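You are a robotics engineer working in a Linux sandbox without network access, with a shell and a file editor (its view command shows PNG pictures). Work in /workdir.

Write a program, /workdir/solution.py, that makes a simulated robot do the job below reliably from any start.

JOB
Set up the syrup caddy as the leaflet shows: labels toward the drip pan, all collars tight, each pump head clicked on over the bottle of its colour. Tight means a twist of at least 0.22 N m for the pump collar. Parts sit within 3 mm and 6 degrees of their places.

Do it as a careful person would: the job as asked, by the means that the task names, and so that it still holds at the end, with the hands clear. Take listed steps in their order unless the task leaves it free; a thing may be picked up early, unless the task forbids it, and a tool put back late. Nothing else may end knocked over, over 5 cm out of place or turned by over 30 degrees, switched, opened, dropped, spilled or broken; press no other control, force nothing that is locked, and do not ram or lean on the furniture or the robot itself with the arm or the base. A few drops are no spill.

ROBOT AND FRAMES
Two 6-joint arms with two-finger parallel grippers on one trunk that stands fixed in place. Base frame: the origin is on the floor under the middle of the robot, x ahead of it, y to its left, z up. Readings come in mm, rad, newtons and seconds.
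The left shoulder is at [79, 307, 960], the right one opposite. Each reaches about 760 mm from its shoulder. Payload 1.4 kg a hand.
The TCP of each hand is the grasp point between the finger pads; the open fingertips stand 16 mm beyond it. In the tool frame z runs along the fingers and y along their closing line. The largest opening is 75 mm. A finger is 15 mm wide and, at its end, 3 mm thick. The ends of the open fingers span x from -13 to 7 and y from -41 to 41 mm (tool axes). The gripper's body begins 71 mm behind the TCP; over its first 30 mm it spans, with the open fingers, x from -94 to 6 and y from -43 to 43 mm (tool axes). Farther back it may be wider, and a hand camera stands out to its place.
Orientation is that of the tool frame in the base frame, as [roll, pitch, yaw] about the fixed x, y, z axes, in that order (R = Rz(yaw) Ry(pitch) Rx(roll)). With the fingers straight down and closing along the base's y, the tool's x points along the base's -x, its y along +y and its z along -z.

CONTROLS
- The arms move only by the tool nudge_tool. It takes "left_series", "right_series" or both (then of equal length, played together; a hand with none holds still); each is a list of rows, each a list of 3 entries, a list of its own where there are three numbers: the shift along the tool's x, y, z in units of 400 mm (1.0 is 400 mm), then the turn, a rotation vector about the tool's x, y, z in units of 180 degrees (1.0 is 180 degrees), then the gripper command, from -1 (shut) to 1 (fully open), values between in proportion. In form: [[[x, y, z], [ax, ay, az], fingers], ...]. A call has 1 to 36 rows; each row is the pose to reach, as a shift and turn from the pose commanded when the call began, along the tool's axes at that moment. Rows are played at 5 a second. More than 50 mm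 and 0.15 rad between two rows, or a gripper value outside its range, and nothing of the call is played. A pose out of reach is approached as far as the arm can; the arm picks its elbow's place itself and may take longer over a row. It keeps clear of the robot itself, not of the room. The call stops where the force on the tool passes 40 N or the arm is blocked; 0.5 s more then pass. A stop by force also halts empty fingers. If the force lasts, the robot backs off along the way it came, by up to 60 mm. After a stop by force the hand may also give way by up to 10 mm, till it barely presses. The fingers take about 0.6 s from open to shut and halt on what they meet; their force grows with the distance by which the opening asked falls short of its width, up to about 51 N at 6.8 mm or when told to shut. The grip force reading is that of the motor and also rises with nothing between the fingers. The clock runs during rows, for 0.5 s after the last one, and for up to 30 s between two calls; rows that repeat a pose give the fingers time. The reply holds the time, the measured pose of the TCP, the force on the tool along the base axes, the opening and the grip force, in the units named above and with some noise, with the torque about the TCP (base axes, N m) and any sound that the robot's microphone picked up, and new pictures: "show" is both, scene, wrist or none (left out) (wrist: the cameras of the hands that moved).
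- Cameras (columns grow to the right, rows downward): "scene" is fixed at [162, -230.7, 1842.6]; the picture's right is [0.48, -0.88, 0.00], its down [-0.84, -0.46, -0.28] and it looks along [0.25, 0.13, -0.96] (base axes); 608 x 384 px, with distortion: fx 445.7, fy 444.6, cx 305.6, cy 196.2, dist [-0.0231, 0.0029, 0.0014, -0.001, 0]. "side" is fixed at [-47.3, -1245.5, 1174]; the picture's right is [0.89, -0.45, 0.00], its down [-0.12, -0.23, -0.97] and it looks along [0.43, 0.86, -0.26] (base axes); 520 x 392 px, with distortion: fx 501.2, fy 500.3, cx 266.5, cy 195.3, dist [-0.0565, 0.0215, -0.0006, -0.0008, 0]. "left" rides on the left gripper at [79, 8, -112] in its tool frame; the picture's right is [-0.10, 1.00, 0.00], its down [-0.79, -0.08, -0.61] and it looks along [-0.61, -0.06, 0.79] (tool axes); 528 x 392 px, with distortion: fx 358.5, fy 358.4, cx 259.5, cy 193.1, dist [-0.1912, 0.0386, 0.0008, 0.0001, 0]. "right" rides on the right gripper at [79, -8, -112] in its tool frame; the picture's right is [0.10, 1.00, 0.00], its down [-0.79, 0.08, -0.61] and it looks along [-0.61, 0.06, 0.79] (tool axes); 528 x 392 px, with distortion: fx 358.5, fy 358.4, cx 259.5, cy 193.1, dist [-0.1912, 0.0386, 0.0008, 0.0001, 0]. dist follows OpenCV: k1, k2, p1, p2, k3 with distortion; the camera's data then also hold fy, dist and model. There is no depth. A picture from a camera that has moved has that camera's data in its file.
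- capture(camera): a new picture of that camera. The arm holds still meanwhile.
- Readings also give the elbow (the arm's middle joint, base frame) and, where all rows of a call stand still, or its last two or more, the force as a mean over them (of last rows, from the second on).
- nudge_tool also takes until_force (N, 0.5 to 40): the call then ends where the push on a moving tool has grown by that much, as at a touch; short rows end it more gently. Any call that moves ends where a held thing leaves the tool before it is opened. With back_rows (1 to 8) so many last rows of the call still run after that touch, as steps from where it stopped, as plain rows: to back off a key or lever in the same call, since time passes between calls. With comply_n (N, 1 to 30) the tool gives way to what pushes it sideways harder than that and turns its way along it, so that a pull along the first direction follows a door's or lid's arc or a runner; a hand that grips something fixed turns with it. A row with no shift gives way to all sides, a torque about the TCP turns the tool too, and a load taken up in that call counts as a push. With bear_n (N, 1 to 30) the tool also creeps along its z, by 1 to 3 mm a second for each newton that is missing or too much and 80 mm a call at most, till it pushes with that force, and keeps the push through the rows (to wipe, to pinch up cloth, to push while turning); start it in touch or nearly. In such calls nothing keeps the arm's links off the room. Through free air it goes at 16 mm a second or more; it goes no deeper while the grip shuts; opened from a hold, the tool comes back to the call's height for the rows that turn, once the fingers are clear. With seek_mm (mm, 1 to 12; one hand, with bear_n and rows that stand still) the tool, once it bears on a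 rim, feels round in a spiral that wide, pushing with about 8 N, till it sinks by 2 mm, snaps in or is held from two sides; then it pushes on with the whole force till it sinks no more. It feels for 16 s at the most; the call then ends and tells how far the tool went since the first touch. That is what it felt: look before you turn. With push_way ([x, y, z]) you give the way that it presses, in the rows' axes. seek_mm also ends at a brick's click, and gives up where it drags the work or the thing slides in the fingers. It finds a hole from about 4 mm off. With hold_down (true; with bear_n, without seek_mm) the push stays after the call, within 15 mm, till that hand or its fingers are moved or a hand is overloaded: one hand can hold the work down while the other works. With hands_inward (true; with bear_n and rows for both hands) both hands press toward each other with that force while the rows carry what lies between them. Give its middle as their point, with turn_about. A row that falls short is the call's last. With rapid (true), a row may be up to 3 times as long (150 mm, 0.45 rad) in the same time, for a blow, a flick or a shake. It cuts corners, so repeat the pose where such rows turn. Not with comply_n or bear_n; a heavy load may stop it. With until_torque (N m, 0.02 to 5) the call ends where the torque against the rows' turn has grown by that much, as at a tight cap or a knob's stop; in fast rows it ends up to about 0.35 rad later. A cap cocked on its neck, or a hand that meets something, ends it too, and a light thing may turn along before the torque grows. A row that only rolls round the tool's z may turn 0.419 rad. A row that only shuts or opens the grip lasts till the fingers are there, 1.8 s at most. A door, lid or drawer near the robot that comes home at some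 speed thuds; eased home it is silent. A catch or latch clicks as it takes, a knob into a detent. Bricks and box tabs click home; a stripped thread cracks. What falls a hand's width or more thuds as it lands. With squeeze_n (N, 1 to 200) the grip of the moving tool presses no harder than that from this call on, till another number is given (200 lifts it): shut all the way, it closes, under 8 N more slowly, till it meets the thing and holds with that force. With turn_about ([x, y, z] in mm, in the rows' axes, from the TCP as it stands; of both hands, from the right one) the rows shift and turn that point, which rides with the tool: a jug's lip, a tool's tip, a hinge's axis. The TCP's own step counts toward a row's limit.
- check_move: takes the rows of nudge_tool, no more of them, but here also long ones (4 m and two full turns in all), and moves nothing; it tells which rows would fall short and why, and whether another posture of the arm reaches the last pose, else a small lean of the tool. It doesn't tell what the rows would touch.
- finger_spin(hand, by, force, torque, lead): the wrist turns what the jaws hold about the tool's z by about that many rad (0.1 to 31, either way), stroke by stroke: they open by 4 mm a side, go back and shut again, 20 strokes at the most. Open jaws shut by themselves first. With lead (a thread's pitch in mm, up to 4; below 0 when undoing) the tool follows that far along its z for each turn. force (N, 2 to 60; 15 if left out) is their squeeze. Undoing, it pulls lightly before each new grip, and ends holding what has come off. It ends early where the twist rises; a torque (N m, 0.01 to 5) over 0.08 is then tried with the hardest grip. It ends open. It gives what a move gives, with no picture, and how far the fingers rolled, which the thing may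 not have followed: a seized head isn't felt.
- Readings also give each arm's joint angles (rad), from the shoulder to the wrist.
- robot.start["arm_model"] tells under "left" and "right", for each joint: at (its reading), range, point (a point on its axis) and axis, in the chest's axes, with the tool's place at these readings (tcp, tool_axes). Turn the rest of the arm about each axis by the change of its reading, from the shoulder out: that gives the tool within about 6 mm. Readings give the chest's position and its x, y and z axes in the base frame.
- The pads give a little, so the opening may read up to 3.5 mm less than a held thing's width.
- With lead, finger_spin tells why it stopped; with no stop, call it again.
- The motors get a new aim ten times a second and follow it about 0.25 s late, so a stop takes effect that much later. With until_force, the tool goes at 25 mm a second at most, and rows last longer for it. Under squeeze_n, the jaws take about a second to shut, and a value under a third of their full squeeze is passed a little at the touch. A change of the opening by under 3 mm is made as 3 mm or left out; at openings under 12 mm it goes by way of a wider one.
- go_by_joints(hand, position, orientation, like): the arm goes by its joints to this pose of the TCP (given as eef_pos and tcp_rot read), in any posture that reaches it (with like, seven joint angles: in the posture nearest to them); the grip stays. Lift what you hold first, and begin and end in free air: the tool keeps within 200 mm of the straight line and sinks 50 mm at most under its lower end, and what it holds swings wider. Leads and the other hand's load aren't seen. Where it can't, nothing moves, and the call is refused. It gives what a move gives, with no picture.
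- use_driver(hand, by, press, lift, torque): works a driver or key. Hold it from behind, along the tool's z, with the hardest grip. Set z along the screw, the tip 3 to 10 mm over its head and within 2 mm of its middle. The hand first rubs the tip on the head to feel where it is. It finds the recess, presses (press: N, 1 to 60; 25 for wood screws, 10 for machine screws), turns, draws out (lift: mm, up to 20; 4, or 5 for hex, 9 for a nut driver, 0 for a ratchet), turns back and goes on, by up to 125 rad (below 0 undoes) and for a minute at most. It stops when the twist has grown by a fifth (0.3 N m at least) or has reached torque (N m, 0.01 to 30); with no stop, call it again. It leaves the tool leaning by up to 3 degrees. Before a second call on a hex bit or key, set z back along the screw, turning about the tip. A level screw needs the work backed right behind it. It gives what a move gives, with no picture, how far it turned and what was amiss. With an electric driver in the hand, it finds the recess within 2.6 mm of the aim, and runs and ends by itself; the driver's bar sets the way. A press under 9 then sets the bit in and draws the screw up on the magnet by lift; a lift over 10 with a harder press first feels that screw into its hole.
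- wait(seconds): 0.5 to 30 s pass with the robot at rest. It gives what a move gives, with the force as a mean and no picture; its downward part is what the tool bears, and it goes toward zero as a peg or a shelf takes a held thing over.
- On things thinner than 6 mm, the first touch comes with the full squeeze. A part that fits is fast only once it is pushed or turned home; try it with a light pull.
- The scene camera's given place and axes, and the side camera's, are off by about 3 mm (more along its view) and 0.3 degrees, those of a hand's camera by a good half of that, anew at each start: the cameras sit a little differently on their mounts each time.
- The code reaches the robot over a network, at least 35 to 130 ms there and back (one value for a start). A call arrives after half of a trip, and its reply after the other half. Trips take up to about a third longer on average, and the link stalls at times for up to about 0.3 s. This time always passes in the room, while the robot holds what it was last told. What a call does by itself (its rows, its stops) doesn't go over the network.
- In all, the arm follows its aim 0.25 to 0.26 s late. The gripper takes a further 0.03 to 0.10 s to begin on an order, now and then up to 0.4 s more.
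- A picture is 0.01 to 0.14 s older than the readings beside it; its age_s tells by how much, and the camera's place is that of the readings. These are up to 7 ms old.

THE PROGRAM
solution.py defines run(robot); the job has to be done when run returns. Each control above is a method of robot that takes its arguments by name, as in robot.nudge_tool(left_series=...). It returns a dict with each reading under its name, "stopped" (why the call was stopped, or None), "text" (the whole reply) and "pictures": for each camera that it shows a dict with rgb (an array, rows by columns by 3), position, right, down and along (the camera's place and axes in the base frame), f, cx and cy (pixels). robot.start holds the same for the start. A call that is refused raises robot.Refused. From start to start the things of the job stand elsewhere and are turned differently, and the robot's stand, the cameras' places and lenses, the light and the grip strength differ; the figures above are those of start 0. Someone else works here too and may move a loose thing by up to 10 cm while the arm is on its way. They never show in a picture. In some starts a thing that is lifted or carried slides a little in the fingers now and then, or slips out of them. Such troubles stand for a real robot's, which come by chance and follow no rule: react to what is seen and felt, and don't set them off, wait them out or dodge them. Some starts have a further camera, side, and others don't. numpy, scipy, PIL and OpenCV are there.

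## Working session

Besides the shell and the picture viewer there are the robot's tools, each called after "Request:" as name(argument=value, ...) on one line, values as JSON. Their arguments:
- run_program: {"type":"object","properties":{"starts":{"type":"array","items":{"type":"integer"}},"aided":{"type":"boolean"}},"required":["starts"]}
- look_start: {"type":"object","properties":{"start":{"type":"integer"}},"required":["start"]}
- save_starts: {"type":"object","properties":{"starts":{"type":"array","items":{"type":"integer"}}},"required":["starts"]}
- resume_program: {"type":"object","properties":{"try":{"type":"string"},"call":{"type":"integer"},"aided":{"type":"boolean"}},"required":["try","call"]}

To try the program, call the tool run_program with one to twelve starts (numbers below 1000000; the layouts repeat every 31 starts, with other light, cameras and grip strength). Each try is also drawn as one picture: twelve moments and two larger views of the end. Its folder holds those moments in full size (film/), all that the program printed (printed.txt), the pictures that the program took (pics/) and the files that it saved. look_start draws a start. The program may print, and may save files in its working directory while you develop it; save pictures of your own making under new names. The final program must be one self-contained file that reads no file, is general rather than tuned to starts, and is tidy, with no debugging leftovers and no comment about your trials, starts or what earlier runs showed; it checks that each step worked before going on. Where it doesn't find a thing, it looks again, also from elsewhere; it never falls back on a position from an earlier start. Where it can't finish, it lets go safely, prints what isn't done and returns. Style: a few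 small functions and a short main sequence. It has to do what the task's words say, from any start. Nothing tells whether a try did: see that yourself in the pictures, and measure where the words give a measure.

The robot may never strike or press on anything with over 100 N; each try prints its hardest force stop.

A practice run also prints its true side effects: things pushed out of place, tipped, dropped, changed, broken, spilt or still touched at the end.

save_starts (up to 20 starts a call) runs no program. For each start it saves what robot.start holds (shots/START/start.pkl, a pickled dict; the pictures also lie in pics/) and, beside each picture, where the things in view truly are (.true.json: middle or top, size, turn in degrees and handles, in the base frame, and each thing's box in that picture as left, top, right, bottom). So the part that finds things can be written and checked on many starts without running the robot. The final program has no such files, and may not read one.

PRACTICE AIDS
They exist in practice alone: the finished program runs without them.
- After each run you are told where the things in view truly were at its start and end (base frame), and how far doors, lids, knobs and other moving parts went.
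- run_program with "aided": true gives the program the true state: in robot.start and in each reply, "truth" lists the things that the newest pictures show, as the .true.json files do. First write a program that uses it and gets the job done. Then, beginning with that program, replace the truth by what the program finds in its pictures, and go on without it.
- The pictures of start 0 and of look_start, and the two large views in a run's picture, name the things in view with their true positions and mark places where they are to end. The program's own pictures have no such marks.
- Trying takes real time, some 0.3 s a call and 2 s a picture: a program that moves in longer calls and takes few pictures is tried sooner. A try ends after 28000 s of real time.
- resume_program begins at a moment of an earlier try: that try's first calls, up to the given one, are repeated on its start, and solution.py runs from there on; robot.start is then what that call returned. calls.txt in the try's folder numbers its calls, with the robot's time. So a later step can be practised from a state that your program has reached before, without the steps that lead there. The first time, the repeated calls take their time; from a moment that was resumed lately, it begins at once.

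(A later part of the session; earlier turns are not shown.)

```bash
cd /workdir && cat src/60_plan.py src/70_cell.py
```

```text
# ---------------------------------------------------------------- planning

FINGER_BALLS = np.array([[4, 1.5, 14, 2], [-2, 1.5, 14, 2], [3, 3, 2, 3], [-13, 3, 2, 3], [2, 4, -10, 4],
                         [-23, 4, -10, 4], [-1, 7, -25, 7], [-33, 7, -25, 7], [-4, 10, -42, 10], [-24, 10, -42, 10],
                         [-46, 10, -42, 10], [-6, 12, -58, 12], [-30, 12, -58, 12], [-60, 12, -60, 12],
                         [-84, 12, -66, 12]], float)
HAND_BALLS = np.array([[x, y, -84, 16] for x in (-10, -44, -78) for y in (-32, 0, 32)]
                      + [[-44, 0, z, 42] for z in (-120, -160, -200, -240)]
                      + [[79, 0, -112, 25], [45, 0, -112, 12], [15, 0, -112, 12]], float)
TIP_HEIGHT = {"pan": 11, "bottle": 68, "pump": 107, "collar": 4.5, "head": 11}
GRIP_WIDTH = {"pan": 40, "bottle": 46, "pump": 14, "collar": 35.5, "head": 27}
GRIP_ROOM = {"pan": 16, "bottle": 20, "pump": 18, "collar": 16, "head": 16}
TURNS = {"pan": 2, "bottle": 1, "pump": 24, "collar": 24, "head": 1}
MOST_TILT = {"pan": 36, "bottle": 36, "pump": 51, "collar": 31, "head": 16}
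WAY_IN = {"pan": 20, "bottle": 38, "pump": 108, "collar": 48, "head": 22}
DIP = 8 * DEG


def hand_balls(opening):
    """Balls (x, y, z, radius) that fill the hand, in the tool's frame."""
    finger = FINGER_BALLS + [0, opening / 2, 0, 0]
    return np.vstack([finger, finger * [1, -1, 1, 1], HAND_BALLS])


def load_balls(thing, T):
    """Balls that fill a thing which has the pose T in the tool's frame."""
    balls = []
    for x, y, z0, z1, a, b, _, _ in thing.shape.solids:
        r = min(a, b, (z1 - z0) / 2, 8)
        spans = [np.linspace(m - h + r, m + h - r, int((h - r) / 8 + 1.8)) for m, h in
                 ((x, a), (y, b), ((z0 + z1) / 2, (z1 - z0) / 2))]
        grid = np.stack(np.meshgrid(*spans), -1).reshape(-1, 3)
        balls.append(np.c_[carry(T, grid), np.full(len(grid), r)])
    return np.vstack(balls)


def clearance(obstacles, poses, balls, most=40.0):
    """For each tool pose, the least gap between the balls and the obstacles (shape, pose)."""
    points = np.stack([carry(T, balls[:, :3]) for T in poses])
    gaps = np.full(points.shape[:2], most)
    radii = np.broadcast_to(balls[:, 3], gaps.shape)
    for shape, T in obstacles:
        local = carry(inv(T), points)
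        near = norm(local - shape.middle, axis=-1) < shape.radius + radii + most
        if near.any():
            gaps[near] = np.minimum(gaps[near], shape.distance(local[near]) - radii[near])
    return gaps.min(1)


def by_tip(place, yaw, tilt):
    """The tool pose that has the finger tips at a place."""
    return pointing(place, yaw, tilt) @ pose(None, -TIP)


def backed_off(T, by):
    """The tool pose drawn back and up."""
    return shifted(T, by * unit(0.4 * UP - T[:3, 2]))


def grasps(kind):
    """The tool poses, in a part's frame, in which it can be held."""
    yaws = {"bottle": (0, 90, 180, 270), "head": (90, 270, 60, 120, 240, 300)}.get(kind, (0,))
    shifts = (0, -20, 20, -40, 40) if kind == "pan" else (0,)
    return [by_tip((x, 0, TIP_HEIGHT[kind]), yaw * DEG, tilt * DEG)
            for tilt in range(0, 55, 5) for yaw in yaws for x in shifts]


GRASPS = {kind: grasps(kind) for kind in TIP_HEIGHT}


def tilt_of(T):
    """How far a tool pose leans from straight down."""
    return np.arccos(min(-T[2, 2], 1))


def awkwardness(grasp):
    """A cost for steep leans and for grips off the middle."""
    return (tilt_of(grasp) - 0.2) ** 2 * 2 + norm(carry(grasp, TIP)[:2]) / 40


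def strain(arm, poses):
    """A cost that grows toward the ends of the arm's reach."""
    least = min(arm.slack(T) for T in poses)
    return 0.25 / least if least > 0.1 else np.inf


def stance(arm, thing, grasp, place, rise, obstacles, opening):
    """The cheapest way (cost, pose of the part) to hold a part at a place and draw it up by rise."""
    turns = TURNS[thing.kind]
    places = [place @ flat(yaw=2 * np.pi * k / turns) for k in range(turns)]
    costs = [strain(arm, [P @ grasp, shifted(P @ grasp, UP * rise), backed_off(P @ grasp, 55)]) for P in places]
    best = np.inf, None
    for k in np.argsort(costs):
        if costs[k] >= best[0]:
            break
        T = places[k] @ grasp
        path = [T, shifted(T, UP * rise / 2), backed_off(T, 25), backed_off(T, 55)]
        gap = clearance(obstacles, path, hand_balls(opening)).min()
        if gap > 0.5 and costs[k] + 4 / (gap + 1) < best[0]:
            best = costs[k] + 4 / (gap + 1), places[k]
    return best


# ---------------------------------------------------------------- the robot at the table

TABLE_TOP = Shape([box(600, 0, TABLE - 100, TABLE, 500, 900)])
BODY = Shape([box(40, 0, 700, 856, 130, 433), box(-20, 0, 800, 2000, 43, 43, 43)]
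             + [box(60, y, 800, 1250, 58, 58, 58) for y in (-300, 300)])
LEAFLETS = Shape([box(10, 0, 0, 290, 10, 700), box(-20, 0, 240, 290, 40, 700)])
RACK_HOLES = [flat(x, 0, 12) for x in (-60, 0, 60)]
SLIDE = np.diag(np.square([6, 0.3, 6, 0.01, 0.2, 0.01]))
TABLE_DEPTH = 380
FOUND = {"caddy": 0.95, "rack": 0.85, "pan": 0.95, "bottle": 0.75, "pump": 1.1, "collar": 1.15, "head": 0.85}


class Cell:
    """The two arms and what is known of the parts."""

    def __init__(self, robot):
        self.robot, self.belief = robot, Belief()
        self.arms, self.active = [Arm(robot, side, self.belief) for side in SIDES], None
        self.camera = Frame(self.belief, camera_pose(robot.start["pictures"]["scene"]), spread(4, 5, 0.007, 0.007))
        self.caddy, self.rack, self.pan = (Thing(self.belief, kind) for kind in ("caddy", "rack", "pan"))
        self.bottles, self.heads = ([Thing(self.belief, kind, c) for c in POCKETS] for kind in ("bottle", "head"))
        self.collars, self.pumps = ([Thing(self.belief, kind) for _ in POCKETS] for kind in ("collar", "pump"))
        self.parts = [self.caddy, self.rack, self.pan, *self.bottles, *self.heads, *self.collars, *self.pumps]
        for pump, hole in zip(self.pumps, RACK_HOLES):
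            pump.put(hole, spread(1.5, 1, 0.02, 0), self.rack)
        self.low, self.high, self.sides = np.array([150.0, -600.0]), np.array([750.0, 600.0]), None

    @property
    def things(self):
        return [t for t in self.parts if not t.lost]

    def obstacles(self, *without):
        return [(t.shape, t.pose()) for t in self.things if t not in without] + [
            (LEAFLETS, pose(rot([0, 0.25, 0]), (self.high[0], 0, TABLE))), (BODY, np.eye(4)),
            (TABLE_TOP, np.eye(4))]

    def room(self, points, obstacles):
        """How far a cloud of points stays from obstacles and from the table's front and back."""
        gaps = [points[..., 0] - self.low[0] + 8, self.high[0] - points[..., 0] + 10]
        return np.min(gaps + [shape.distance(carry(inv(T), points)) for shape, T in obstacles], (0, -1))

    def overview(self):
        """A picture of the whole table, with the arms out of the way."""
        self.retire()
        picture = Picture(self.robot.capture(camera="scene")["pictures"]["scene"], self.camera)
        balance(picture, self.things)
        return picture

    def spot(self, picture, thing, near=None):
        """Seeks a part on the table, near a place or anywhere, and takes it to be where it shows."""
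        low, high = (self.low, self.high) if near is None else np.clip([near - 125, near + 125], self.low, self.high)
        others = [t for t in self.things if not t.rests_on(thing)]
        standing = [(t.shape, t.pose()) for t in others]
        load = [t for t in self.parts if t.base is thing]
        found = [T for score, T in find(picture, thing, load, around(picture, thing, others), low, high)
                 if score > FOUND[thing.kind] and self.room(carry(T, thing.shape.footprint), standing) > -5]
        if found and (thing.lost or norm(found[0][:2, 3] - thing.pose()[:2, 3]) > 4):
            thing.put(found[0], spread(12, 0.3, 0.002, 0.1))
            thing.faces[:] = 0
            self.belief.update(thing.relative(picture.camera)[1], np.diag([0.16, 0.16, 0, 0, 0, 100]), np.zeros(6))
            thing.agreement = measure(picture, thing, self.things)

    def look(self, arm):
        """Takes a hand picture, measures everything in it and seeks what is no longer in its place."""
        picture = arm.picture()
        for thing in self.things:
            grip = adjoint(inv(thing.local()))
            thing.agreement = measure(picture, thing, self.things, grip @ SLIDE @ grip.T if thing is arm.held else None)
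        balance(picture, self.things)
        for thing in self.things:
            if thing.parent is None and thing not in (self.caddy, self.rack) and (thing.agreement or 1) < 0.4:
                self.spot(picture, thing, thing.pose()[:2, 3])
        for bottle in self.bottles:
            if not bottle.lost and (bottle.agreement or 0) > 0.4:
                read_faces(picture, bottle, self.things)
        return picture

    def travel(self, arm, goal, opening=None):
        if self.active is not arm:
            self.retire()
        self.active = arm
        if opening is not None and abs(opening - arm.opening) > 2:
            arm.fingers(opening)
        arm.glide(route(arm, goal, self.obstacles(arm.held)), 25 if arm.held else 40)

    def park(self, arm):
        aside = pointing((210, 495 * arm.s, 1010), 52 * DEG * arm.s, 0.2)
        arm.glide(route(arm, aside, self.obstacles(arm.held)), 25 if arm.held else 45)

    def retire(self):
        if self.active:
            self.park(self.active)
        self.active = None


def waypoints(s, start, goal):
    """Poses above both ends of a way, above the joints' way between them, and before the shoulder."""
    found = [pointing((330, 230 * s, z), -0.25 * s, 0.3) for z in (960, 1030)]
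    for T in (start, goal):
        inward = unit(np.r_[[60, 300 * s] - T[:2, 3], 0])
        steps = [(0, 0), (60, 0), (130, 0), (60, 80), (60, -80)]
        found += [shifted(T, UP * up + inward * back + np.cross(UP, inward) * aside)
                  for up in (0, 40, 80, 130, 190) for back, aside in steps][1:]
    for q in np.linspace(inverse(s, start), inverse(s, goal), 4):
        found += [forward(s, q - [0, up, 0, 0, 0, 0])[0] for up in (0.15, 0.35)]
    return found


def route(arm, goal, obstacles):
    """Poses through which the hand and its load get to the goal with room to spare."""
    start, balls = arm.pose(), hand_balls(arm.opening)
    if arm.held:
        balls = np.vstack([balls, load_balls(arm.held, arm.held.local())])
    ends = clearance(obstacles, [start, goal], balls)
    least = min(0.07, arm.slack(start), arm.slack(goal)) - 0.01

    def penalty(path):
        if min(arm.slack(T) for T in path[::2]) < least:
            return 1e4
        places = np.array([T[:3, 3] for T in path])
        need = np.minimum(22, np.minimum(*[gap - 2 + 0.25 * norm(places - T[:3, 3], axis=1)
                                           for gap, T in zip(ends, (start, goal))]))
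        return 15 * max(0, (need - clearance(obstacles, path, balls)).max())

    if penalty(between(start, goal, 12, 0.06)) == 0:
        return [goal]
    nodes = [start, goal] + [T for T in waypoints(arm.s, start, goal) if penalty([T]) < 90]
    places, turns = np.array([T[:3, 3] for T in nodes]), np.array([T[:3, :3].ravel() for T in nodes])
    cost = 3 + np.hypot(norm(places - places[:, None], axis=2) / 12, norm(turns - turns[:, None], axis=2) * 12)
    unchecked = np.ones(cost.shape, bool)
    for _ in range(900):
        total, before = dijkstra(cost, indices=0, return_predecessors=True)
        way = [1]
        while way[0]:
            way.insert(0, before[way[0]])
        legs = [leg for leg in zip(way, way[1:]) if unchecked[leg]]
        if total[1] > 220:
            break
        if not legs:
            return [nodes[k] for k in way[1:]]
        for i, j in legs:
            cost[i, j] += penalty(between(nodes[i], nodes[j], 12, 0.06))
            unchecked[i, j] = False
    raise Failed("there is no free way for the hand")


# ---------------------------------------------------------------- looking round

def viewpoints(cell, target, distance, arms):
    """Poses (cost, arm, pose) from which a hand's camera sees a target just above the fingers."""
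    found, obstacles = [], cell.obstacles()
    for arm in arms:
        ahead = np.arctan2(target[1] - 300 * arm.s, target[0] - 60)
        sight = arm.camera.guess[:3, 3] + distance * np.array([-np.sin(0.35), 0, np.cos(0.35)])
        for aside in np.arange(-120, 121, 20) * DEG:
            for tilt in np.arange(0, 61, 10) * DEG:
                T = pointing(target, ahead + aside, tilt) @ pose(None, -sight)
                cost = strain(arm, [T]) + abs(aside) / 2 + abs(tilt - 0.3) + (arm is not cell.active) / 2
                if cost < np.inf and T[2, 3] > TABLE + 150 and clearance(obstacles, [T], hand_balls(75))[0] > 25:
                    found.append((cost, arm, T))
    return sorted(found, key=lambda v: v[0])


def look_at(cell, target, distance, arms=None):
    views = viewpoints(cell, target, distance, arms or [arm for arm in cell.arms if not arm.held])
    if not views:
        raise Failed("no hand gets a view of the place")
    cell.travel(*views[0][1:], 75)
    return cell.look(views[0][1])


def locate(cell, thing):
    """Seeks a part that is lost: with the scene camera, then with the hands' cameras from place to place."""
    if thing.lost and thing.parent:
        locate(cell, thing.parent)
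    if thing.lost:
        cell.spot(cell.overview(), thing)
    places = [(cell.low[0] + x, y) for y in np.linspace(cell.low[1] + 60, 420, 6) for x in (100, 280)]
    for place in ([] if thing.last_place is None else [thing.last_place]) + places:
        if thing.lost:
            cell.spot(look_at(cell, np.r_[place, TABLE], 340), thing)
    if thing.lost:
        raise Failed(f"the {thing.name} is nowhere to be seen")


def calibrate(cell, arm):
    """Learns the errors of an arm from views of the caddy and of the parts near the arm."""
    loose = np.array([t.pose()[:3, 3] for t in cell.things if t.parent is None and t is not cell.rack])
    nearest = loose[np.argsort(np.abs(loose[:, 1] - 300 * arm.s))[:4]].mean(0)
    for target, distance in ((cell.caddy.pose()[:3, 3], 380), (nearest, 320)):
        views = viewpoints(cell, target, distance, [arm])
        for _, _, T in views[:16:5]:
            cell.travel(arm, T, 75)
            before, picture = (cell.belief.x.copy(), cell.belief.P.copy()), arm.picture()
            for thing in sorted(cell.things, key=lambda t: norm(t.pose()[:3, 3] - target) - t.shape.radius):
                thing.agreement = measure(picture, thing, cell.things)
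            if np.median([t.agreement for t in cell.things if t.agreement is not None] or 0) > 0.42:
                balance(picture, cell.things)
                break
            cell.belief.x, cell.belief.P = before


def survey(cell):
    """Finds the parts and the bounds of the table, and calibrates the arms."""
    for arm in cell.arms:
        cell.park(arm)
    picture = cell.overview()
    cell.low[0] = front_edge(picture)
    cell.high[0] = cell.low[0] + TABLE_DEPTH
    for thing in cell.parts:
        if thing.lost and not thing.parent:
            cell.spot(picture, thing)
        if thing is cell.rack and not thing.lost:
            cell.low[1] = thing.pose()[1, 3] - 30
    locate(cell, cell.caddy)
    for arm in cell.arms:
        calibrate(cell, arm)
    for thing in cell.parts:
        locate(cell, thing)
    across = [t.pose()[1, 3] for t in cell.things]
    cell.sides = min(across), max(across) + 30
```

```bash
cd /workdir && cat src/75_moves.py src/90_main.py
```

```text
# ---------------------------------------------------------------- choosing grips

Hold = namedtuple("Hold", "cost arm grip pose")
Move = namedtuple("Move", "cost arm grip start end")


def cheapest(options):
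    return min(options, key=lambda v: v[0], default=None)


def holds(cell, thing, place, rise, room, like=None):
    """The ways to hold a part at a place, the cheapest first; like limits them to the grips of other holds."""
    obstacles, grasps, found = cell.obstacles(thing), GRASPS[thing.kind], []
    everything = [(arm, grip) for arm in cell.arms for grip in range(len(grasps))]
    for arm, grip in everything if like is None else [(hold.arm, hold.grip) for hold in like[:24]]:
        cost, turned = stance(arm, thing, grasps[grip], place, rise, obstacles, GRIP_WIDTH[thing.kind] + room)
        if turned is not None:
            found.append(Hold(cost + awkwardness(grasps[grip]), arm, grip, turned))
    return sorted(found, key=lambda hold: hold.cost)


def lift_of(thing):
    return WAY_IN[thing.kind] if thing.parent else 25


def picks_of(cell, thing):
    return holds(cell, thing, thing.pose(), lift_of(thing), GRIP_ROOM[thing.kind])


def puts_of(cell, thing, goal):
    grasps = GRASPS[thing.kind]
    puts = holds(cell, thing, goal, WAY_IN[thing.kind], 3 if thing is cell.pan else 8)
    if thing is cell.pan:
        dipped = goal @ pose(rot([DIP, 0, 0])) @ inv(goal)
        puts = [hold for hold in puts if hold.arm.slack(dipped @ hold.pose @ grasps[hold.grip]) > 0.15]
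    excess = [tilt_of(grasps[hold.grip]) - MOST_TILT[thing.kind] * DEG for hold in puts]
    puts = [hold._replace(cost=hold.cost + (over > 0) * (4 + 20 * over)) for hold, over in zip(puts, excess)]
    return sorted(puts, key=lambda hold: hold.cost)


def pairs(picks, puts):
    return [Move(a.cost + b.cost, a.arm, a.grip, a.pose, b.pose)
            for a in picks for b in puts if (a.arm, a.grip) == (b.arm, b.grip)]


def free_spots(cell, thing, kept=()):
    """For a few roomy places on the table, the poses in which a part can stand there."""
    grid = np.array([[x, y, TABLE] for x in range(260, 541, 20) for y in np.arange(*cell.sides, 20)], float)
    turns = [flat(yaw=yaw * DEG) for yaw in range(0, 360 // TURNS[thing.kind], 30)]
    points = np.stack([grid[:, None] + carry(T, thing.shape.footprint) for T in turns], 1)
    room = cell.room(points, [(t.shape, t.pose()) for t in cell.things if t is not thing])
    room[(points[..., 1].min(-1) < cell.sides[0] - 50) | (points[..., 1].max(-1) > cell.sides[1])] = 0
    if kept:
        room[cell.room(points, kept) < 23] = 0
    most = room.max(1)
    cost = np.abs(grid[:, 0] - 380) + 0.5 * np.abs(grid[:, 1]) - 4 * np.minimum(most, 60) + 100 * (most < 22)
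    cost[most < 12] = np.inf
    for _ in range(14):
        k = cost.argmin()
        if cost[k] < np.inf:
            yield [shifted(T, grid[k]) for T, gap in zip(turns, room[k]) if gap >= min(22, most[k] - 2)]
        cost[norm(grid - grid[k], axis=1) < 60] = np.inf


def stopovers(cell, thing, picks, puts=(), kept=()):
    """Moves to a spot on the table; their cost includes that of the move from there to one of the puts."""
    moves, enough = [], sum(found[0].cost for found in (picks, puts) if found) + 4
    for spots in free_spots(cell, thing, kept):
        for spot in spots:
            onward = pairs(holds(cell, thing, spot, 25, GRIP_ROOM[thing.kind], puts), puts)
            extra = 1 + min([move.cost for move in onward] + [30] if puts else [0])
            moves += [move._replace(cost=move.cost + extra)
                      for move in pairs(picks, holds(cell, thing, spot, 25, 14, picks))]
        if moves and cheapest(moves).cost < enough:
            break
    return moves


def next_move(cell, thing, goal):
    """The next move of a part, and whether it ends at the goal or at a spot where the grip is changed."""
    picks, puts = picks_of(cell, thing), puts_of(cell, thing, goal)
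    direct = best = cheapest(pairs(picks, puts))
    if thing.kind != "pump" and picks and puts and (not direct or direct.cost > picks[0].cost + puts[0].cost + 3):
        best = cheapest(stopovers(cell, thing, picks, puts) + pairs(picks, puts))
    if not best:
        raise Failed(f"there is no way to reach the {thing.name} or its place")
    return best, direct is not None and best.cost == direct.cost


# ---------------------------------------------------------------- the job

def put_pan(cell):
    if cell.pan.parent is not cell.caddy:
        bring_near(cell)
    install(cell, cell.pan, cell.caddy, flat(*RECESS))


def put_bottle(cell, k):
    bottle = cell.bottles[k]
    front = front_face(cell, bottle)
    install(cell, bottle, cell.caddy, flat(*POCKETS[bottle.colour]) @ quarter(-front))
    if label_candidates(bottle) != [front]:
        raise Failed(f"the label of the {bottle.name} faces the wrong way")


def put_pump(cell, k):
    """The pumps are taken from the near end of the rack."""
    locate(cell, cell.rack)
    free = [pump for pump in cell.pumps if pump.parent not in cell.bottles[:k]]
    pump = min(free, key=lambda t: -1 if t.lost or t.parent is not cell.rack else t.pose()[0, 3])
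    install(cell, pump, cell.bottles[k], flat(z=26))


def put_collar(cell, k):
    install(cell, cell.collars[k], cell.bottles[k], flat(z=122))


def tighten_collar(cell, k):
    tighten(cell, cell.collars[k])


def put_head(cell, k):
    head, pump = cell.heads[k], next(pump for pump in cell.pumps if pump.parent is cell.bottles[k])
    T = flat(z=122, yaw=yaw_of(cell.caddy.pose()) - yaw_of(pump.pose()))
    if head.parent is not pump:
        install(cell, head, pump, T)
    if not head.clicked:
        push_again(cell, head, T)
    if not head.clicked:
        raise Failed(f"the {head.name} does not click on")


def put_away(cell, arm):
    """Puts the held part back: a pump into the rack, anything else onto the table."""
    thing, options = arm.held, []
    if thing.kind == "pump":
        taken = [pump.local() for pump in cell.pumps if pump.parent is cell.rack]
        spots = [cell.rack.pose() @ T for T in RACK_HOLES if all(norm((T - P)[:3, 3]) > 20 for P in taken)]
    else:
        spots = [spot for spots in free_spots(cell, thing) for spot in spots]
    for spot in spots:
        options.append(stance(arm, thing, inv(thing.local()), spot, 108 if thing.kind == "pump" else 25,
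                              cell.obstacles(thing), arm.opening + 14))
    if not options or cheapest(options)[1] is None:
        raise Failed(f"there is no place to put the {thing.name} back")
    if thing.kind == "pump":
        T = inv(cell.rack.pose()) @ cheapest(options)[1]
        Fitting(cell, arm, lambda: cell.rack.pose() @ T).carry_out()
        let_go(cell, arm, cell.rack, T, spread(1.5, 1, 0.02, 0), 12)
    else:
        set_down(cell, arm, cheapest(options)[1])


def recover(cell):
    """Gets the hands empty and clear of the parts after a step has failed."""
    for arm in cell.arms:
        if arm.held and not gripped(arm, arm.held):
            arm.held.lose()
            arm.held = None
        if arm.grip == -1 and not arm.held:
            let_go_of(arm, arm.opening + 12)
    if cell.sides:
        locate(cell, cell.caddy)
    for arm in cell.arms:
        if arm.held:
            put_away(cell, arm)


def attempt(cell, step, *args):
    """Carries out a step, starting it afresh a few times if need be."""
    for _ in range(5):
        try:
            recover(cell)
            step(cell, *args)
            return True
        except Failed as trouble:
            print(f"{step.__name__}: {trouble}")
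    return False


STEPS = [(survey,), (put_pan,), (bring_near,)] + [
    (step, k) for step in (put_bottle, put_pump, put_collar, tighten_collar, put_head) for k in range(3)]


def run(robot):
    cell, steps = Cell(robot), list(STEPS)
    while steps and attempt(cell, *steps[0]):
        steps.pop(0)
    attempt(cell, Cell.retire)
    for step, *args in steps:
        print("Not done:", step.__name__, *(list(POCKETS)[k] for k in args))
```

```bash
cd /workdir && cat src/80_steps.py
```

```text
# ---------------------------------------------------------------- picking up and setting down

SQUEEZE = {"pan": 30, "bottle": 40, "pump": 30, "collar": 30, "head": 200}


def confirm(cell, thing, expected):
    """Makes sure that the last picture showed a thing about where it was expected."""
    if thing.agreement is None or thing.missing:
        if thing.parent:
            cell.belief.loosen(thing.slot, spread(3, 3, 0.02, 0.05))
            look_at(cell, carry(thing.pose(), thing.shape.middle), 300)
        if thing.missing or not thing.parent:
            (thing.base if thing.base.missing else thing).lose()
        raise Failed(f"the {thing.name} does not show where it was")
    off = untwist(inv(expected) @ thing.pose())
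    if norm(off[:3]) > 12 or abs(off[5]) > 0.3:
        raise Failed(f"the {thing.name} has moved")


def reach_for(cell, arm, thing, target, opening):
    """Brings the open hand to the pose that target() gives, looking twice at the thing on the way."""
    expected = thing.pose()
    cell.travel(arm, backed_off(target(), 55), opening)
    cell.look(arm)
    confirm(cell, thing, expected)
    arm.glide([backed_off(target(), 24)], 14)
    cell.look(arm)
    confirm(cell, thing, expected)
    arm.settle(backed_off(target(), 24), within=3)
    arm.glide([target()], 9)
    arm.settle(target(), within=1.5, tries=2)


def gripped(arm, thing):
    return abs(arm.opening - GRIP_WIDTH[thing.kind] + 1.5) < 4.5


def take_hold(arm, thing, turn):
    """Lets a gripped part ride on the hand: the pads have centred it and set it upright between them."""
    T = inv(arm.pose()) @ thing.pose() @ turn
    axis = unit(T[:3, 2] * [1, 0, 1])
    T[:3, :3] = rot(np.cross(T[:3, 2], axis)) @ T[:3, :3]
    if thing.kind in ("pan", "bottle"):
        T = T @ flat(yaw=np.pi / 4 - (np.arctan2(T[1, 0], T[1, 1]) + np.pi / 4) % (np.pi / 2))
    T[1, 3] = 0
    thing.put(T, spread(1.2, 1.2, 0.015, 0.03), arm)
    arm.held = thing


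def grip(cell, thing, arm, grasp, start):
    """Grips a part; start is that one of its like-looking poses to which the grasp belongs."""
    turn = inv(thing.pose()) @ start
    reach_for(cell, arm, thing, lambda: thing.pose() @ turn @ grasp, GRIP_WIDTH[thing.kind] + GRIP_ROOM[thing.kind])
    arm.fingers(0, squeeze_n=SQUEEZE[thing.kind])
    if not gripped(arm, thing):
        raise Failed(f"the fingers missed the {thing.name}")
    take_hold(arm, thing, turn)


def pick(cell, thing, move):
    rise = lift_of(thing)
    grip(cell, thing, move.arm, GRASPS[thing.kind][move.grip], move.start)
    move.arm.glide([shifted(move.arm.pose(), UP * rise)], 12)


def look_holding(cell, arm):
    if not gripped(arm, arm.held):
        raise Failed(f"the {arm.held.name} has left the fingers")
    cell.look(arm)
    if cell.caddy.missing:
        cell.caddy.lose()
        raise Failed("the caddy has moved")


def let_go(cell, arm, parent, T, doubt, room):
    """Opens the fingers by room, draws back and checks that the part is at the pose T on its parent."""
    arm.relax()
    thing, arm.held = arm.held, None
    thing.put(T, doubt, parent)
    arm.fingers(arm.opening + room)
    arm.glide([backed_off(arm.pose(), 55)], 14)
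    expected = thing.pose()
    cell.look(arm)
    confirm(cell, thing, expected)


def set_down(cell, arm, spot):
    thing = arm.held
    cell.travel(arm, shifted(spot @ inv(thing.local()), UP * 20))
    look_holding(cell, arm)
    T = spot @ inv(thing.local())
    arm.glide([shifted(T, UP * 6)], 8)
    arm.follow(arm.line([shifted(T, UP * -2)], 3), -1.5 * UP)
    P = thing.pose()
    let_go(cell, arm, None, flat(*P[:2, 3], TABLE, yaw_of(P)), spread(2, 0.3, 0.002, 0.04), 16)


def move_aside(cell, thing, puts=(), kept=()):
    """Moves a part to a roomy spot near the robot, clear of the shapes in kept; tells whether there was one."""
    move = cheapest(stopovers(cell, thing, picks_of(cell, thing), puts, kept))
    if move:
        pick(cell, thing, move)
        set_down(cell, move.arm, move.end)
    return bool(move)


def fetch(cell, thing, goal):
    """Gets a part into a grip in which it can be put at goal(); gives the arm and the turn it will have there."""
    for _ in range(4):
        move, direct = next_move(cell, thing, goal())
        turn = inv(goal()) @ move.end
        pick(cell, thing, move)
        if direct:
            return move.arm, turn
        set_down(cell, move.arm, move.end)
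    raise Failed(f"no good grip was found for the {thing.name}")


# ---------------------------------------------------------------- fitting parts together

RIMS = {"pan": [(7, 0)], "bottle": [(30, 0)], "pump": [(100, 0), (28, 72)], "collar": [(38, 0), (26, 0)],
        "head": [(12, 0)]}
PECKS = [(0, 0), (0, 0), (1.5, 0), (-1.5, 0), (0, 1.5), (0, -1.5)]
SEATED = {"pan": spread(0.7, 1, 0.005, 0.004), "bottle": spread(0.8, 0.7, 0.004, 0.03),
          "pump": spread(0.7, 1, 0.01, 0), "collar": spread(0.7, 1.5, 0.01, 0), "head": spread(0.5, 1, 0.01, 0.04)}


class Fitting:
    """A held part on its way into the seat whose pose seat() gives."""

    def __init__(self, cell, arm, seat):
        self.cell, self.arm, self.thing, self.seat = cell, arm, arm.held, seat

    def at(self, height, x=0.0, y=0.0):
        return self.seat() @ flat(x, y, height) @ inv(self.thing.local())

    def height(self):
        return (inv(self.seat()) @ self.thing.pose())[2, 3]

    def line_up(self, target, lead=0):
        """Brings the part just over a rim, to target(gap), minding its axis at the height lead."""
        self.arm.glide([target(9)], 8)
        look_holding(self.cell, self.arm)
        point = carry(self.thing.local(), UP * lead)
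        self.arm.settle(target(9), point, 1, 2)
        self.arm.glide([target(4)], 2.5)
        self.arm.settle(target(4), point, 0.7, 2)

    def enter(self, rim, lead):
        """Gets the part past a rim that it meets at that height, trying round about if it lands on it."""
        for x, y in PECKS:
            self.line_up(lambda gap: self.at(rim + gap, x, y), lead)
            self.arm.follow(self.arm.line([self.at(rim - 6, x, y)], 1.5))
            for force in (0, 5, 9) if self.thing.kind == "head" else (0, 4):
                if force:
                    self.arm.press(self.at(rim - 6, x, y), -force * UP)
                if self.height() < rim - 4:
                    return
            self.arm.relax()
        raise Failed(f"the {self.thing.name} does not go in")

    def sink(self):
        for rim, lead in RIMS[self.thing.kind]:
            self.enter(rim, lead)
        self.arm.follow(self.arm.line([self.at(-2)], 3))
        for force in (2, 5):
            self.arm.press(self.at(-2), -force * UP)
            if self.height() < 2.5:
                return
        raise Failed(f"the {self.thing.name} does not go all the way down")

    def dip(self):
        """Dips the pan's front edge into the recess, slides it to the wall and lays the pan flat."""
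        turn = flat(yaw=np.pi * (self.seat()[:3, 1] @ self.cell.caddy.pose()[:3, 1] < 0))

        def edge_at(x, y, z, roll=DIP):
            return self.seat() @ turn @ pose(rot([roll, 0, 0]), (x, y - 20, z)) @ flat(0, 20) @ turn @ inv(self.thing.local())

        for y in (3, 4.5, 2):
            self.line_up(lambda gap: edge_at(0, y, 7 + gap))
            axes = (self.seat() @ turn)[:3, :3]
            for place, force in (((0, y, 1), (0, 0, -2)), ((3, y, 1), (2, 0, -2)), ((-3, y, 1), (-2, 0, -2)),
                                 ((0, -1.5, 1), (0, -2.5, -2)), ((0, -1, -1, 0), (0, -1.5, -3))):
                self.arm.follow(self.arm.line([edge_at(*place)], 2), axes @ force)
            for x, y_ in ((0, 0), (2, 1), (-2, -1), (2, -1), (-2, 1)):
                self.arm.press(self.at(-1.5), axes @ (x, y_, -3))
                if self.height() < 1.5:
                    return
            self.arm.relax()
        raise Failed("the pan does not go into its recess")

    def push(self):
        """Pushes a head that is on its stem till it snaps on."""
        self.arm.heard = ""
        try:
            for force in (14, 22, 30, 30):
                if "snap" not in self.arm.heard:
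                    self.arm.bear(self.at(0), force)
            self.arm.resume()
        except Stopped as trouble:
            print(trouble)
        self.thing.clicked = "snap" in self.arm.heard

    def carry_out(self):
        """Takes the part to its seat and fits it; draws it out again if it does not go in."""
        kind, seat = self.thing.kind, self.seat()
        self.cell.travel(self.arm, self.at(WAY_IN[kind] + 4))
        try:
            if kind == "head":
                self.enter(*RIMS[kind][0])
                self.push()
            elif kind == "pan":
                self.dip()
            else:
                self.sink()
        except Failed:
            self.arm.relax()
            self.arm.glide([shifted(self.arm.pose(), UP * (seat[2, 3] + WAY_IN[kind] - self.thing.pose()[2, 3]))], 8)
            raise


def sits(thing, parent, T):
    """Whether a part is at the pose T on its parent, or at one that looks the same."""
    if thing.parent is not parent:
        return False
    off, turns = inv(T) @ thing.local(), TURNS[thing.kind]
    return norm(off[:3, 3]) < 3 and abs(wrap(yaw_of(off) * turns)) / turns < 5.5 * DEG


def install(cell, thing, parent, T):
    """Puts a part into its seat, which has the pose T on the parent."""
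    locate(cell, parent)
    locate(cell, thing)
    if sits(thing, parent, T):
        return
    arm, turn = fetch(cell, thing, lambda: parent.pose() @ T)
    Fitting(cell, arm, lambda: parent.pose() @ T @ turn).carry_out()
    let_go(cell, arm, parent, T @ turn, SEATED[thing.kind], 5 if thing is cell.pan else 12)
    if thing is cell.pan:
        thing.put(T @ turn, spread(4, 2, 0.02, 0.02), parent)
        look_at(cell, thing.pose()[:3, 3], 300)
    if thing.missing or not sits(thing, parent, T):
        raise Failed(f"the {thing.name} does not sit right")


def push_again(cell, head, T):
    """Takes a new grip on a head that sits on its stem, and pushes it home."""
    pump, hold = head.parent, cheapest(puts_of(cell, head, head.pose()))
    if not hold:
        raise Failed(f"there is no way to reach the {head.name}")
    grip(cell, head, hold.arm, GRASPS["head"][hold.grip], hold.pose)
    Fitting(cell, hold.arm, lambda: pump.pose() @ T).push()
    let_go(cell, hold.arm, pump, T, SEATED["head"], 12)


def front_face(cell, bottle):
    """The face that bears a bottle's label; the hands look round the bottle till that is clear."""
    for attempt in range(6):
        locate(cell, bottle)
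        faces, T = label_candidates(bottle), bottle.pose()
        if len(faces) == 1:
            return faces[0]
        views = []
        for cost, arm, view in viewpoints(cell, carry(T, UP * 65), 260, cell.arms):
            back = inv(view @ arm.camera.guess)
            for k in faces:
                hidden = any(shape.hides(carry(inv(P) @ T @ quarter(k), LABEL), inv(back @ P)[:3, 3]).mean() > 0.3
                             for shape, P in cell.obstacles(bottle))
                if facing(back @ T @ quarter(k)) > 0.35 and not hidden:
                    views.append((cost - 4 * facing(back @ T @ quarter(k)), arm, view))
        if views and attempt != 3:
            cell.travel(*cheapest(views)[1:], 75)
            cell.look(cell.active)
        else:
            move_aside(cell, bottle)
    raise Failed(f"the label of the {bottle.name} is not to be seen")


# ---------------------------------------------------------------- screwing a collar on

PITCH, TIGHT = 2.0, 0.45


def strokes(cell, collar):
    """The arm, its lean and the longest run of headings (falling) through which it can turn a collar."""
    place, obstacles, runs = collar.pose()[:3, 3] + UP * TIP_HEIGHT["collar"], cell.obstacles(collar), []
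    yaws = np.arange(180, -181, -10) * DEG
    for arm in cell.arms:
        for tilt in (15, 10, 20, 25, 30, 35, 40):
            poses = [by_tip(place, yaw, tilt * DEG) for yaw in yaws]
            good = np.array([arm.slack(T) > 0.2 and arm.slack(backed_off(T, 55)) > 0.03 for T in poses])
            good &= clearance(obstacles, poses, hand_balls(48)) > 2
            for span in np.split(np.arange(len(yaws)), np.flatnonzero(np.diff(good)) + 1):
                if good[span[0]] and len(span) > 3:
                    runs.append((abs(tilt - 15) / 4 - len(span) - (arm is cell.active), arm, tilt * DEG, yaws[span]))
    if not runs:
        raise Failed("there is no room to turn the collar")
    return cheapest(runs)[1:]


def tighten(cell, collar):
    """Runs a collar down its thread with a light grip, then twists it tight with the hardest."""
    arm, tilt, yaws = strokes(cell, collar)

    def at(yaw):
        return by_tip(collar.pose()[:3, 3] + UP * TIP_HEIGHT["collar"], yaw, tilt)

    def arc(a, b):
        return [at(yaw) for yaw in np.linspace(a, b, int(abs(a - b) / 0.125) + 2)[1:]]

    def swing_back(yaw):
        arm.fingers(48)
        arm.follow(arc(yaw, yaws[0]))
        arm.settle(at(yaws[0]), within=2, tries=1)

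    def turned_to():
        yaw = yaws[0] - (yaws[0] - yaw_of(arm.pose()) + 0.3) % (2 * np.pi) + 0.3
        collar.guess = shifted(collar.guess, -UP * (yaws[0] - yaw) * PITCH / (2 * np.pi))
        return yaw

    middle = yaws[len(yaws) // 2]
    reach_for(cell, arm, collar, lambda: at(middle), 50)
    swing_back(middle)
    for _ in range(int(26 / (yaws[0] - yaws[-1])) + 4):
        arm.fingers(0, squeeze_n=14)
        if not gripped(arm, collar):
            raise Failed("the fingers missed the collar")
        try:
            arm.follow(arc(yaws[0], yaws[-1]), until_torque=0.15)
        except Stopped:
            swing_back(turned_to())
            arm.fingers(0, squeeze_n=200)
            for yaw in np.arange(yaws[0], max(yaws[-1], yaws[0] - 60 * DEG), -6 * DEG)[1:]:
                arm.follow([at(yaw)])
                if arm.moment[2] > TIGHT:
                    let_go_of(arm, 48)
                    cell.belief.loosen(collar.slot, spread(0.5, 1.5, 0.01, 0))
                    cell.belief.loosen(collar.parent.slot, spread(0.6, 0, 0.003, 0.04))
                    cell.look(arm)
                    return
        swing_back(turned_to())
    raise Failed("the collar does not get tight")


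def let_go_of(arm, opening):
    arm.relax()
    arm.fingers(opening)
    arm.glide([backed_off(arm.pose(), 55)], 14)


# ---------------------------------------------------------------- bringing the caddy within reach

CADDY_GRASPS = [by_tip((x, 28, 28), yaw * DEG, tilt * DEG) for x in (-39, 39) for yaw in (90, 270)
                for tilt in (25, 35, 45)]


def distance_out(place, arms):
    return min(np.hypot(place[0] - 60, place[1] - 300 * arm.s) for arm in arms)


def pan_puts(cell, T):
    """The ways to put the pan in if the caddy stood at the pose T."""
    caddy, here = cell.caddy, cell.caddy.guess
    caddy.guess = T @ inv(caddy.pose()) @ here
    puts = puts_of(cell, cell.pan, T @ flat(*RECESS))
    caddy.guess = here
    return puts


def overreach(cell, T):
    """By about how much the caddy at the pose T stands too far off for the hands to fit the next parts."""
    if cell.pan.parent is not cell.caddy:
        return 30 * max(min([hold.cost for hold in pan_puts(cell, T)] + [10]) - 2.5, 0)
    pockets = carry(T, np.array(list(POCKETS.values()), float))
    by_rack = [min(cell.arms, key=lambda arm: distance_out(cell.rack.pose()[:2, 3], [arm]))]
    return max(0, *(max(distance_out(p, cell.arms) - 465, distance_out(p, by_rack) - 560) for p in pockets))


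def sweep(cell, goal):
    return [cell.caddy.pose()] + between(cell.caddy.pose(), goal, 20, 1)


def in_the_way(cell, goal):
    """The loose things that the caddy would come near on its way to the goal."""
    backs, found = [inv(T) for T in sweep(cell, goal)], []
    for thing in cell.things:
        if thing.parent is None and thing is not cell.caddy:
            rim = carry(thing.pose(), thing.shape.footprint)
            gaps = cell.caddy.shape.distance(np.stack([carry(back, rim) for back in backs])).min(1)
            if gaps.min() < min(20, gaps[0] - 3):
                found.append(thing)
    return found


def near_place(cell, fixed):
    """The best place for the caddy: within easy reach, well on the table, and with little in the way."""
    T = cell.caddy.pose()
    best = 3 * overreach(cell, T), T
    for x, y in sorted(((x, y) for x in range(0, -261, -15) for y in range(-200, 201, 20)), key=norm):
        goal, cost = shifted(T, (x, y, 0)), 20 + 0.15 * np.hypot(x, y)
        corner = carry(goal, cell.caddy.shape.footprint).min(0)
        if cost < best[0] and goal[0, 3] > 330 and corner[0] > cell.low[0] + 20 and corner[1] > cell.sides[0] - 20:
            cost += sum(np.inf if t in fixed else 100 if t is cell.pan else 45 for t in in_the_way(cell, goal))
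            if cost < best[0]:
                best = cheapest([best, (cost + 3 * overreach(cell, shifted(goal, (8, 0, 0))), goal)])
    return best[1]


def drag(cell, goal):
    """Takes the caddy by a wall between two pockets, eases its weight and slides it to the goal."""
    caddy, options = cell.caddy, []
    obstacles = cell.obstacles(*[t for t in cell.things if t.rests_on(caddy)])
    for arm in cell.arms:
        for grasp in CADDY_GRASPS:
            path = [T @ grasp for T in sweep(cell, goal)]
            path += [backed_off(path[0], 55), backed_off(path[-1], 55)]
            gap = clearance(obstacles, path, hand_balls(46)).min()
            options.append((strain(arm, path) + 20 / max(gap, 1e-3) + abs(tilt_of(grasp) - 0.7), arm, grasp))
    cost, arm, grasp = cheapest(options)
    if cost > 20:
        raise Failed("no hand can get at the caddy")
    reach_for(cell, arm, caddy, lambda: caddy.pose() @ grasp, 46)
    arm.fingers(0, squeeze_n=200)
    shift = (goal[:3, 3] - caddy.pose()[:3, 3]) * [1, 1, 0]
    end, way, pull = shifted(arm.pose(), shift), unit(shift), 5.0
    try:
        for _ in range(int(norm(shift) / 30) + 6):
            left = arm.miss(end) @ way
            if left < 8 or arm.opening < 24:
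                break
            aim = shifted(end, -way * max(left - 30, 0))
            arm.follow(arm.line([aim], 6), 5 * UP + pull * way)
            pull = np.clip(pull + 0.1 * arm.miss(aim) @ way, 0, 14)
    finally:
        arm.relax()
        T = flat(yaw=yaw_of(arm.pose()) - yaw_of(grasp))
        place = carry(arm.pose(), TIP) - carry(T @ grasp, TIP)
        caddy.put(shifted(T, [*place[:2], TABLE]), spread(5, 0.3, 0.002, 0.04))
    let_go_of(arm, 46)
    expected = caddy.pose()
    cell.look(arm)
    confirm(cell, caddy, expected)
    look_at(cell, caddy.pose()[:3, 3], 340, [arm])


def bring_near(cell):
    """Clears the way and slides the caddy to where the hands can work over it."""
    for thing in cell.parts:
        locate(cell, thing)
    fixed = [cell.rack]
    for _ in range(10):
        goal = near_place(cell, fixed)
        if np.allclose(goal, cell.caddy.pose()):
            return
        blocking = in_the_way(cell, goal)
        puts = pan_puts(cell, goal) if blocking[:1] == [cell.pan] else ()
        if not blocking:
            drag(cell, goal)
        elif not move_aside(cell, blocking[0], puts, [(cell.caddy.shape, T) for T in sweep(cell, goal)]):
            fixed.append(blocking[0])
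```

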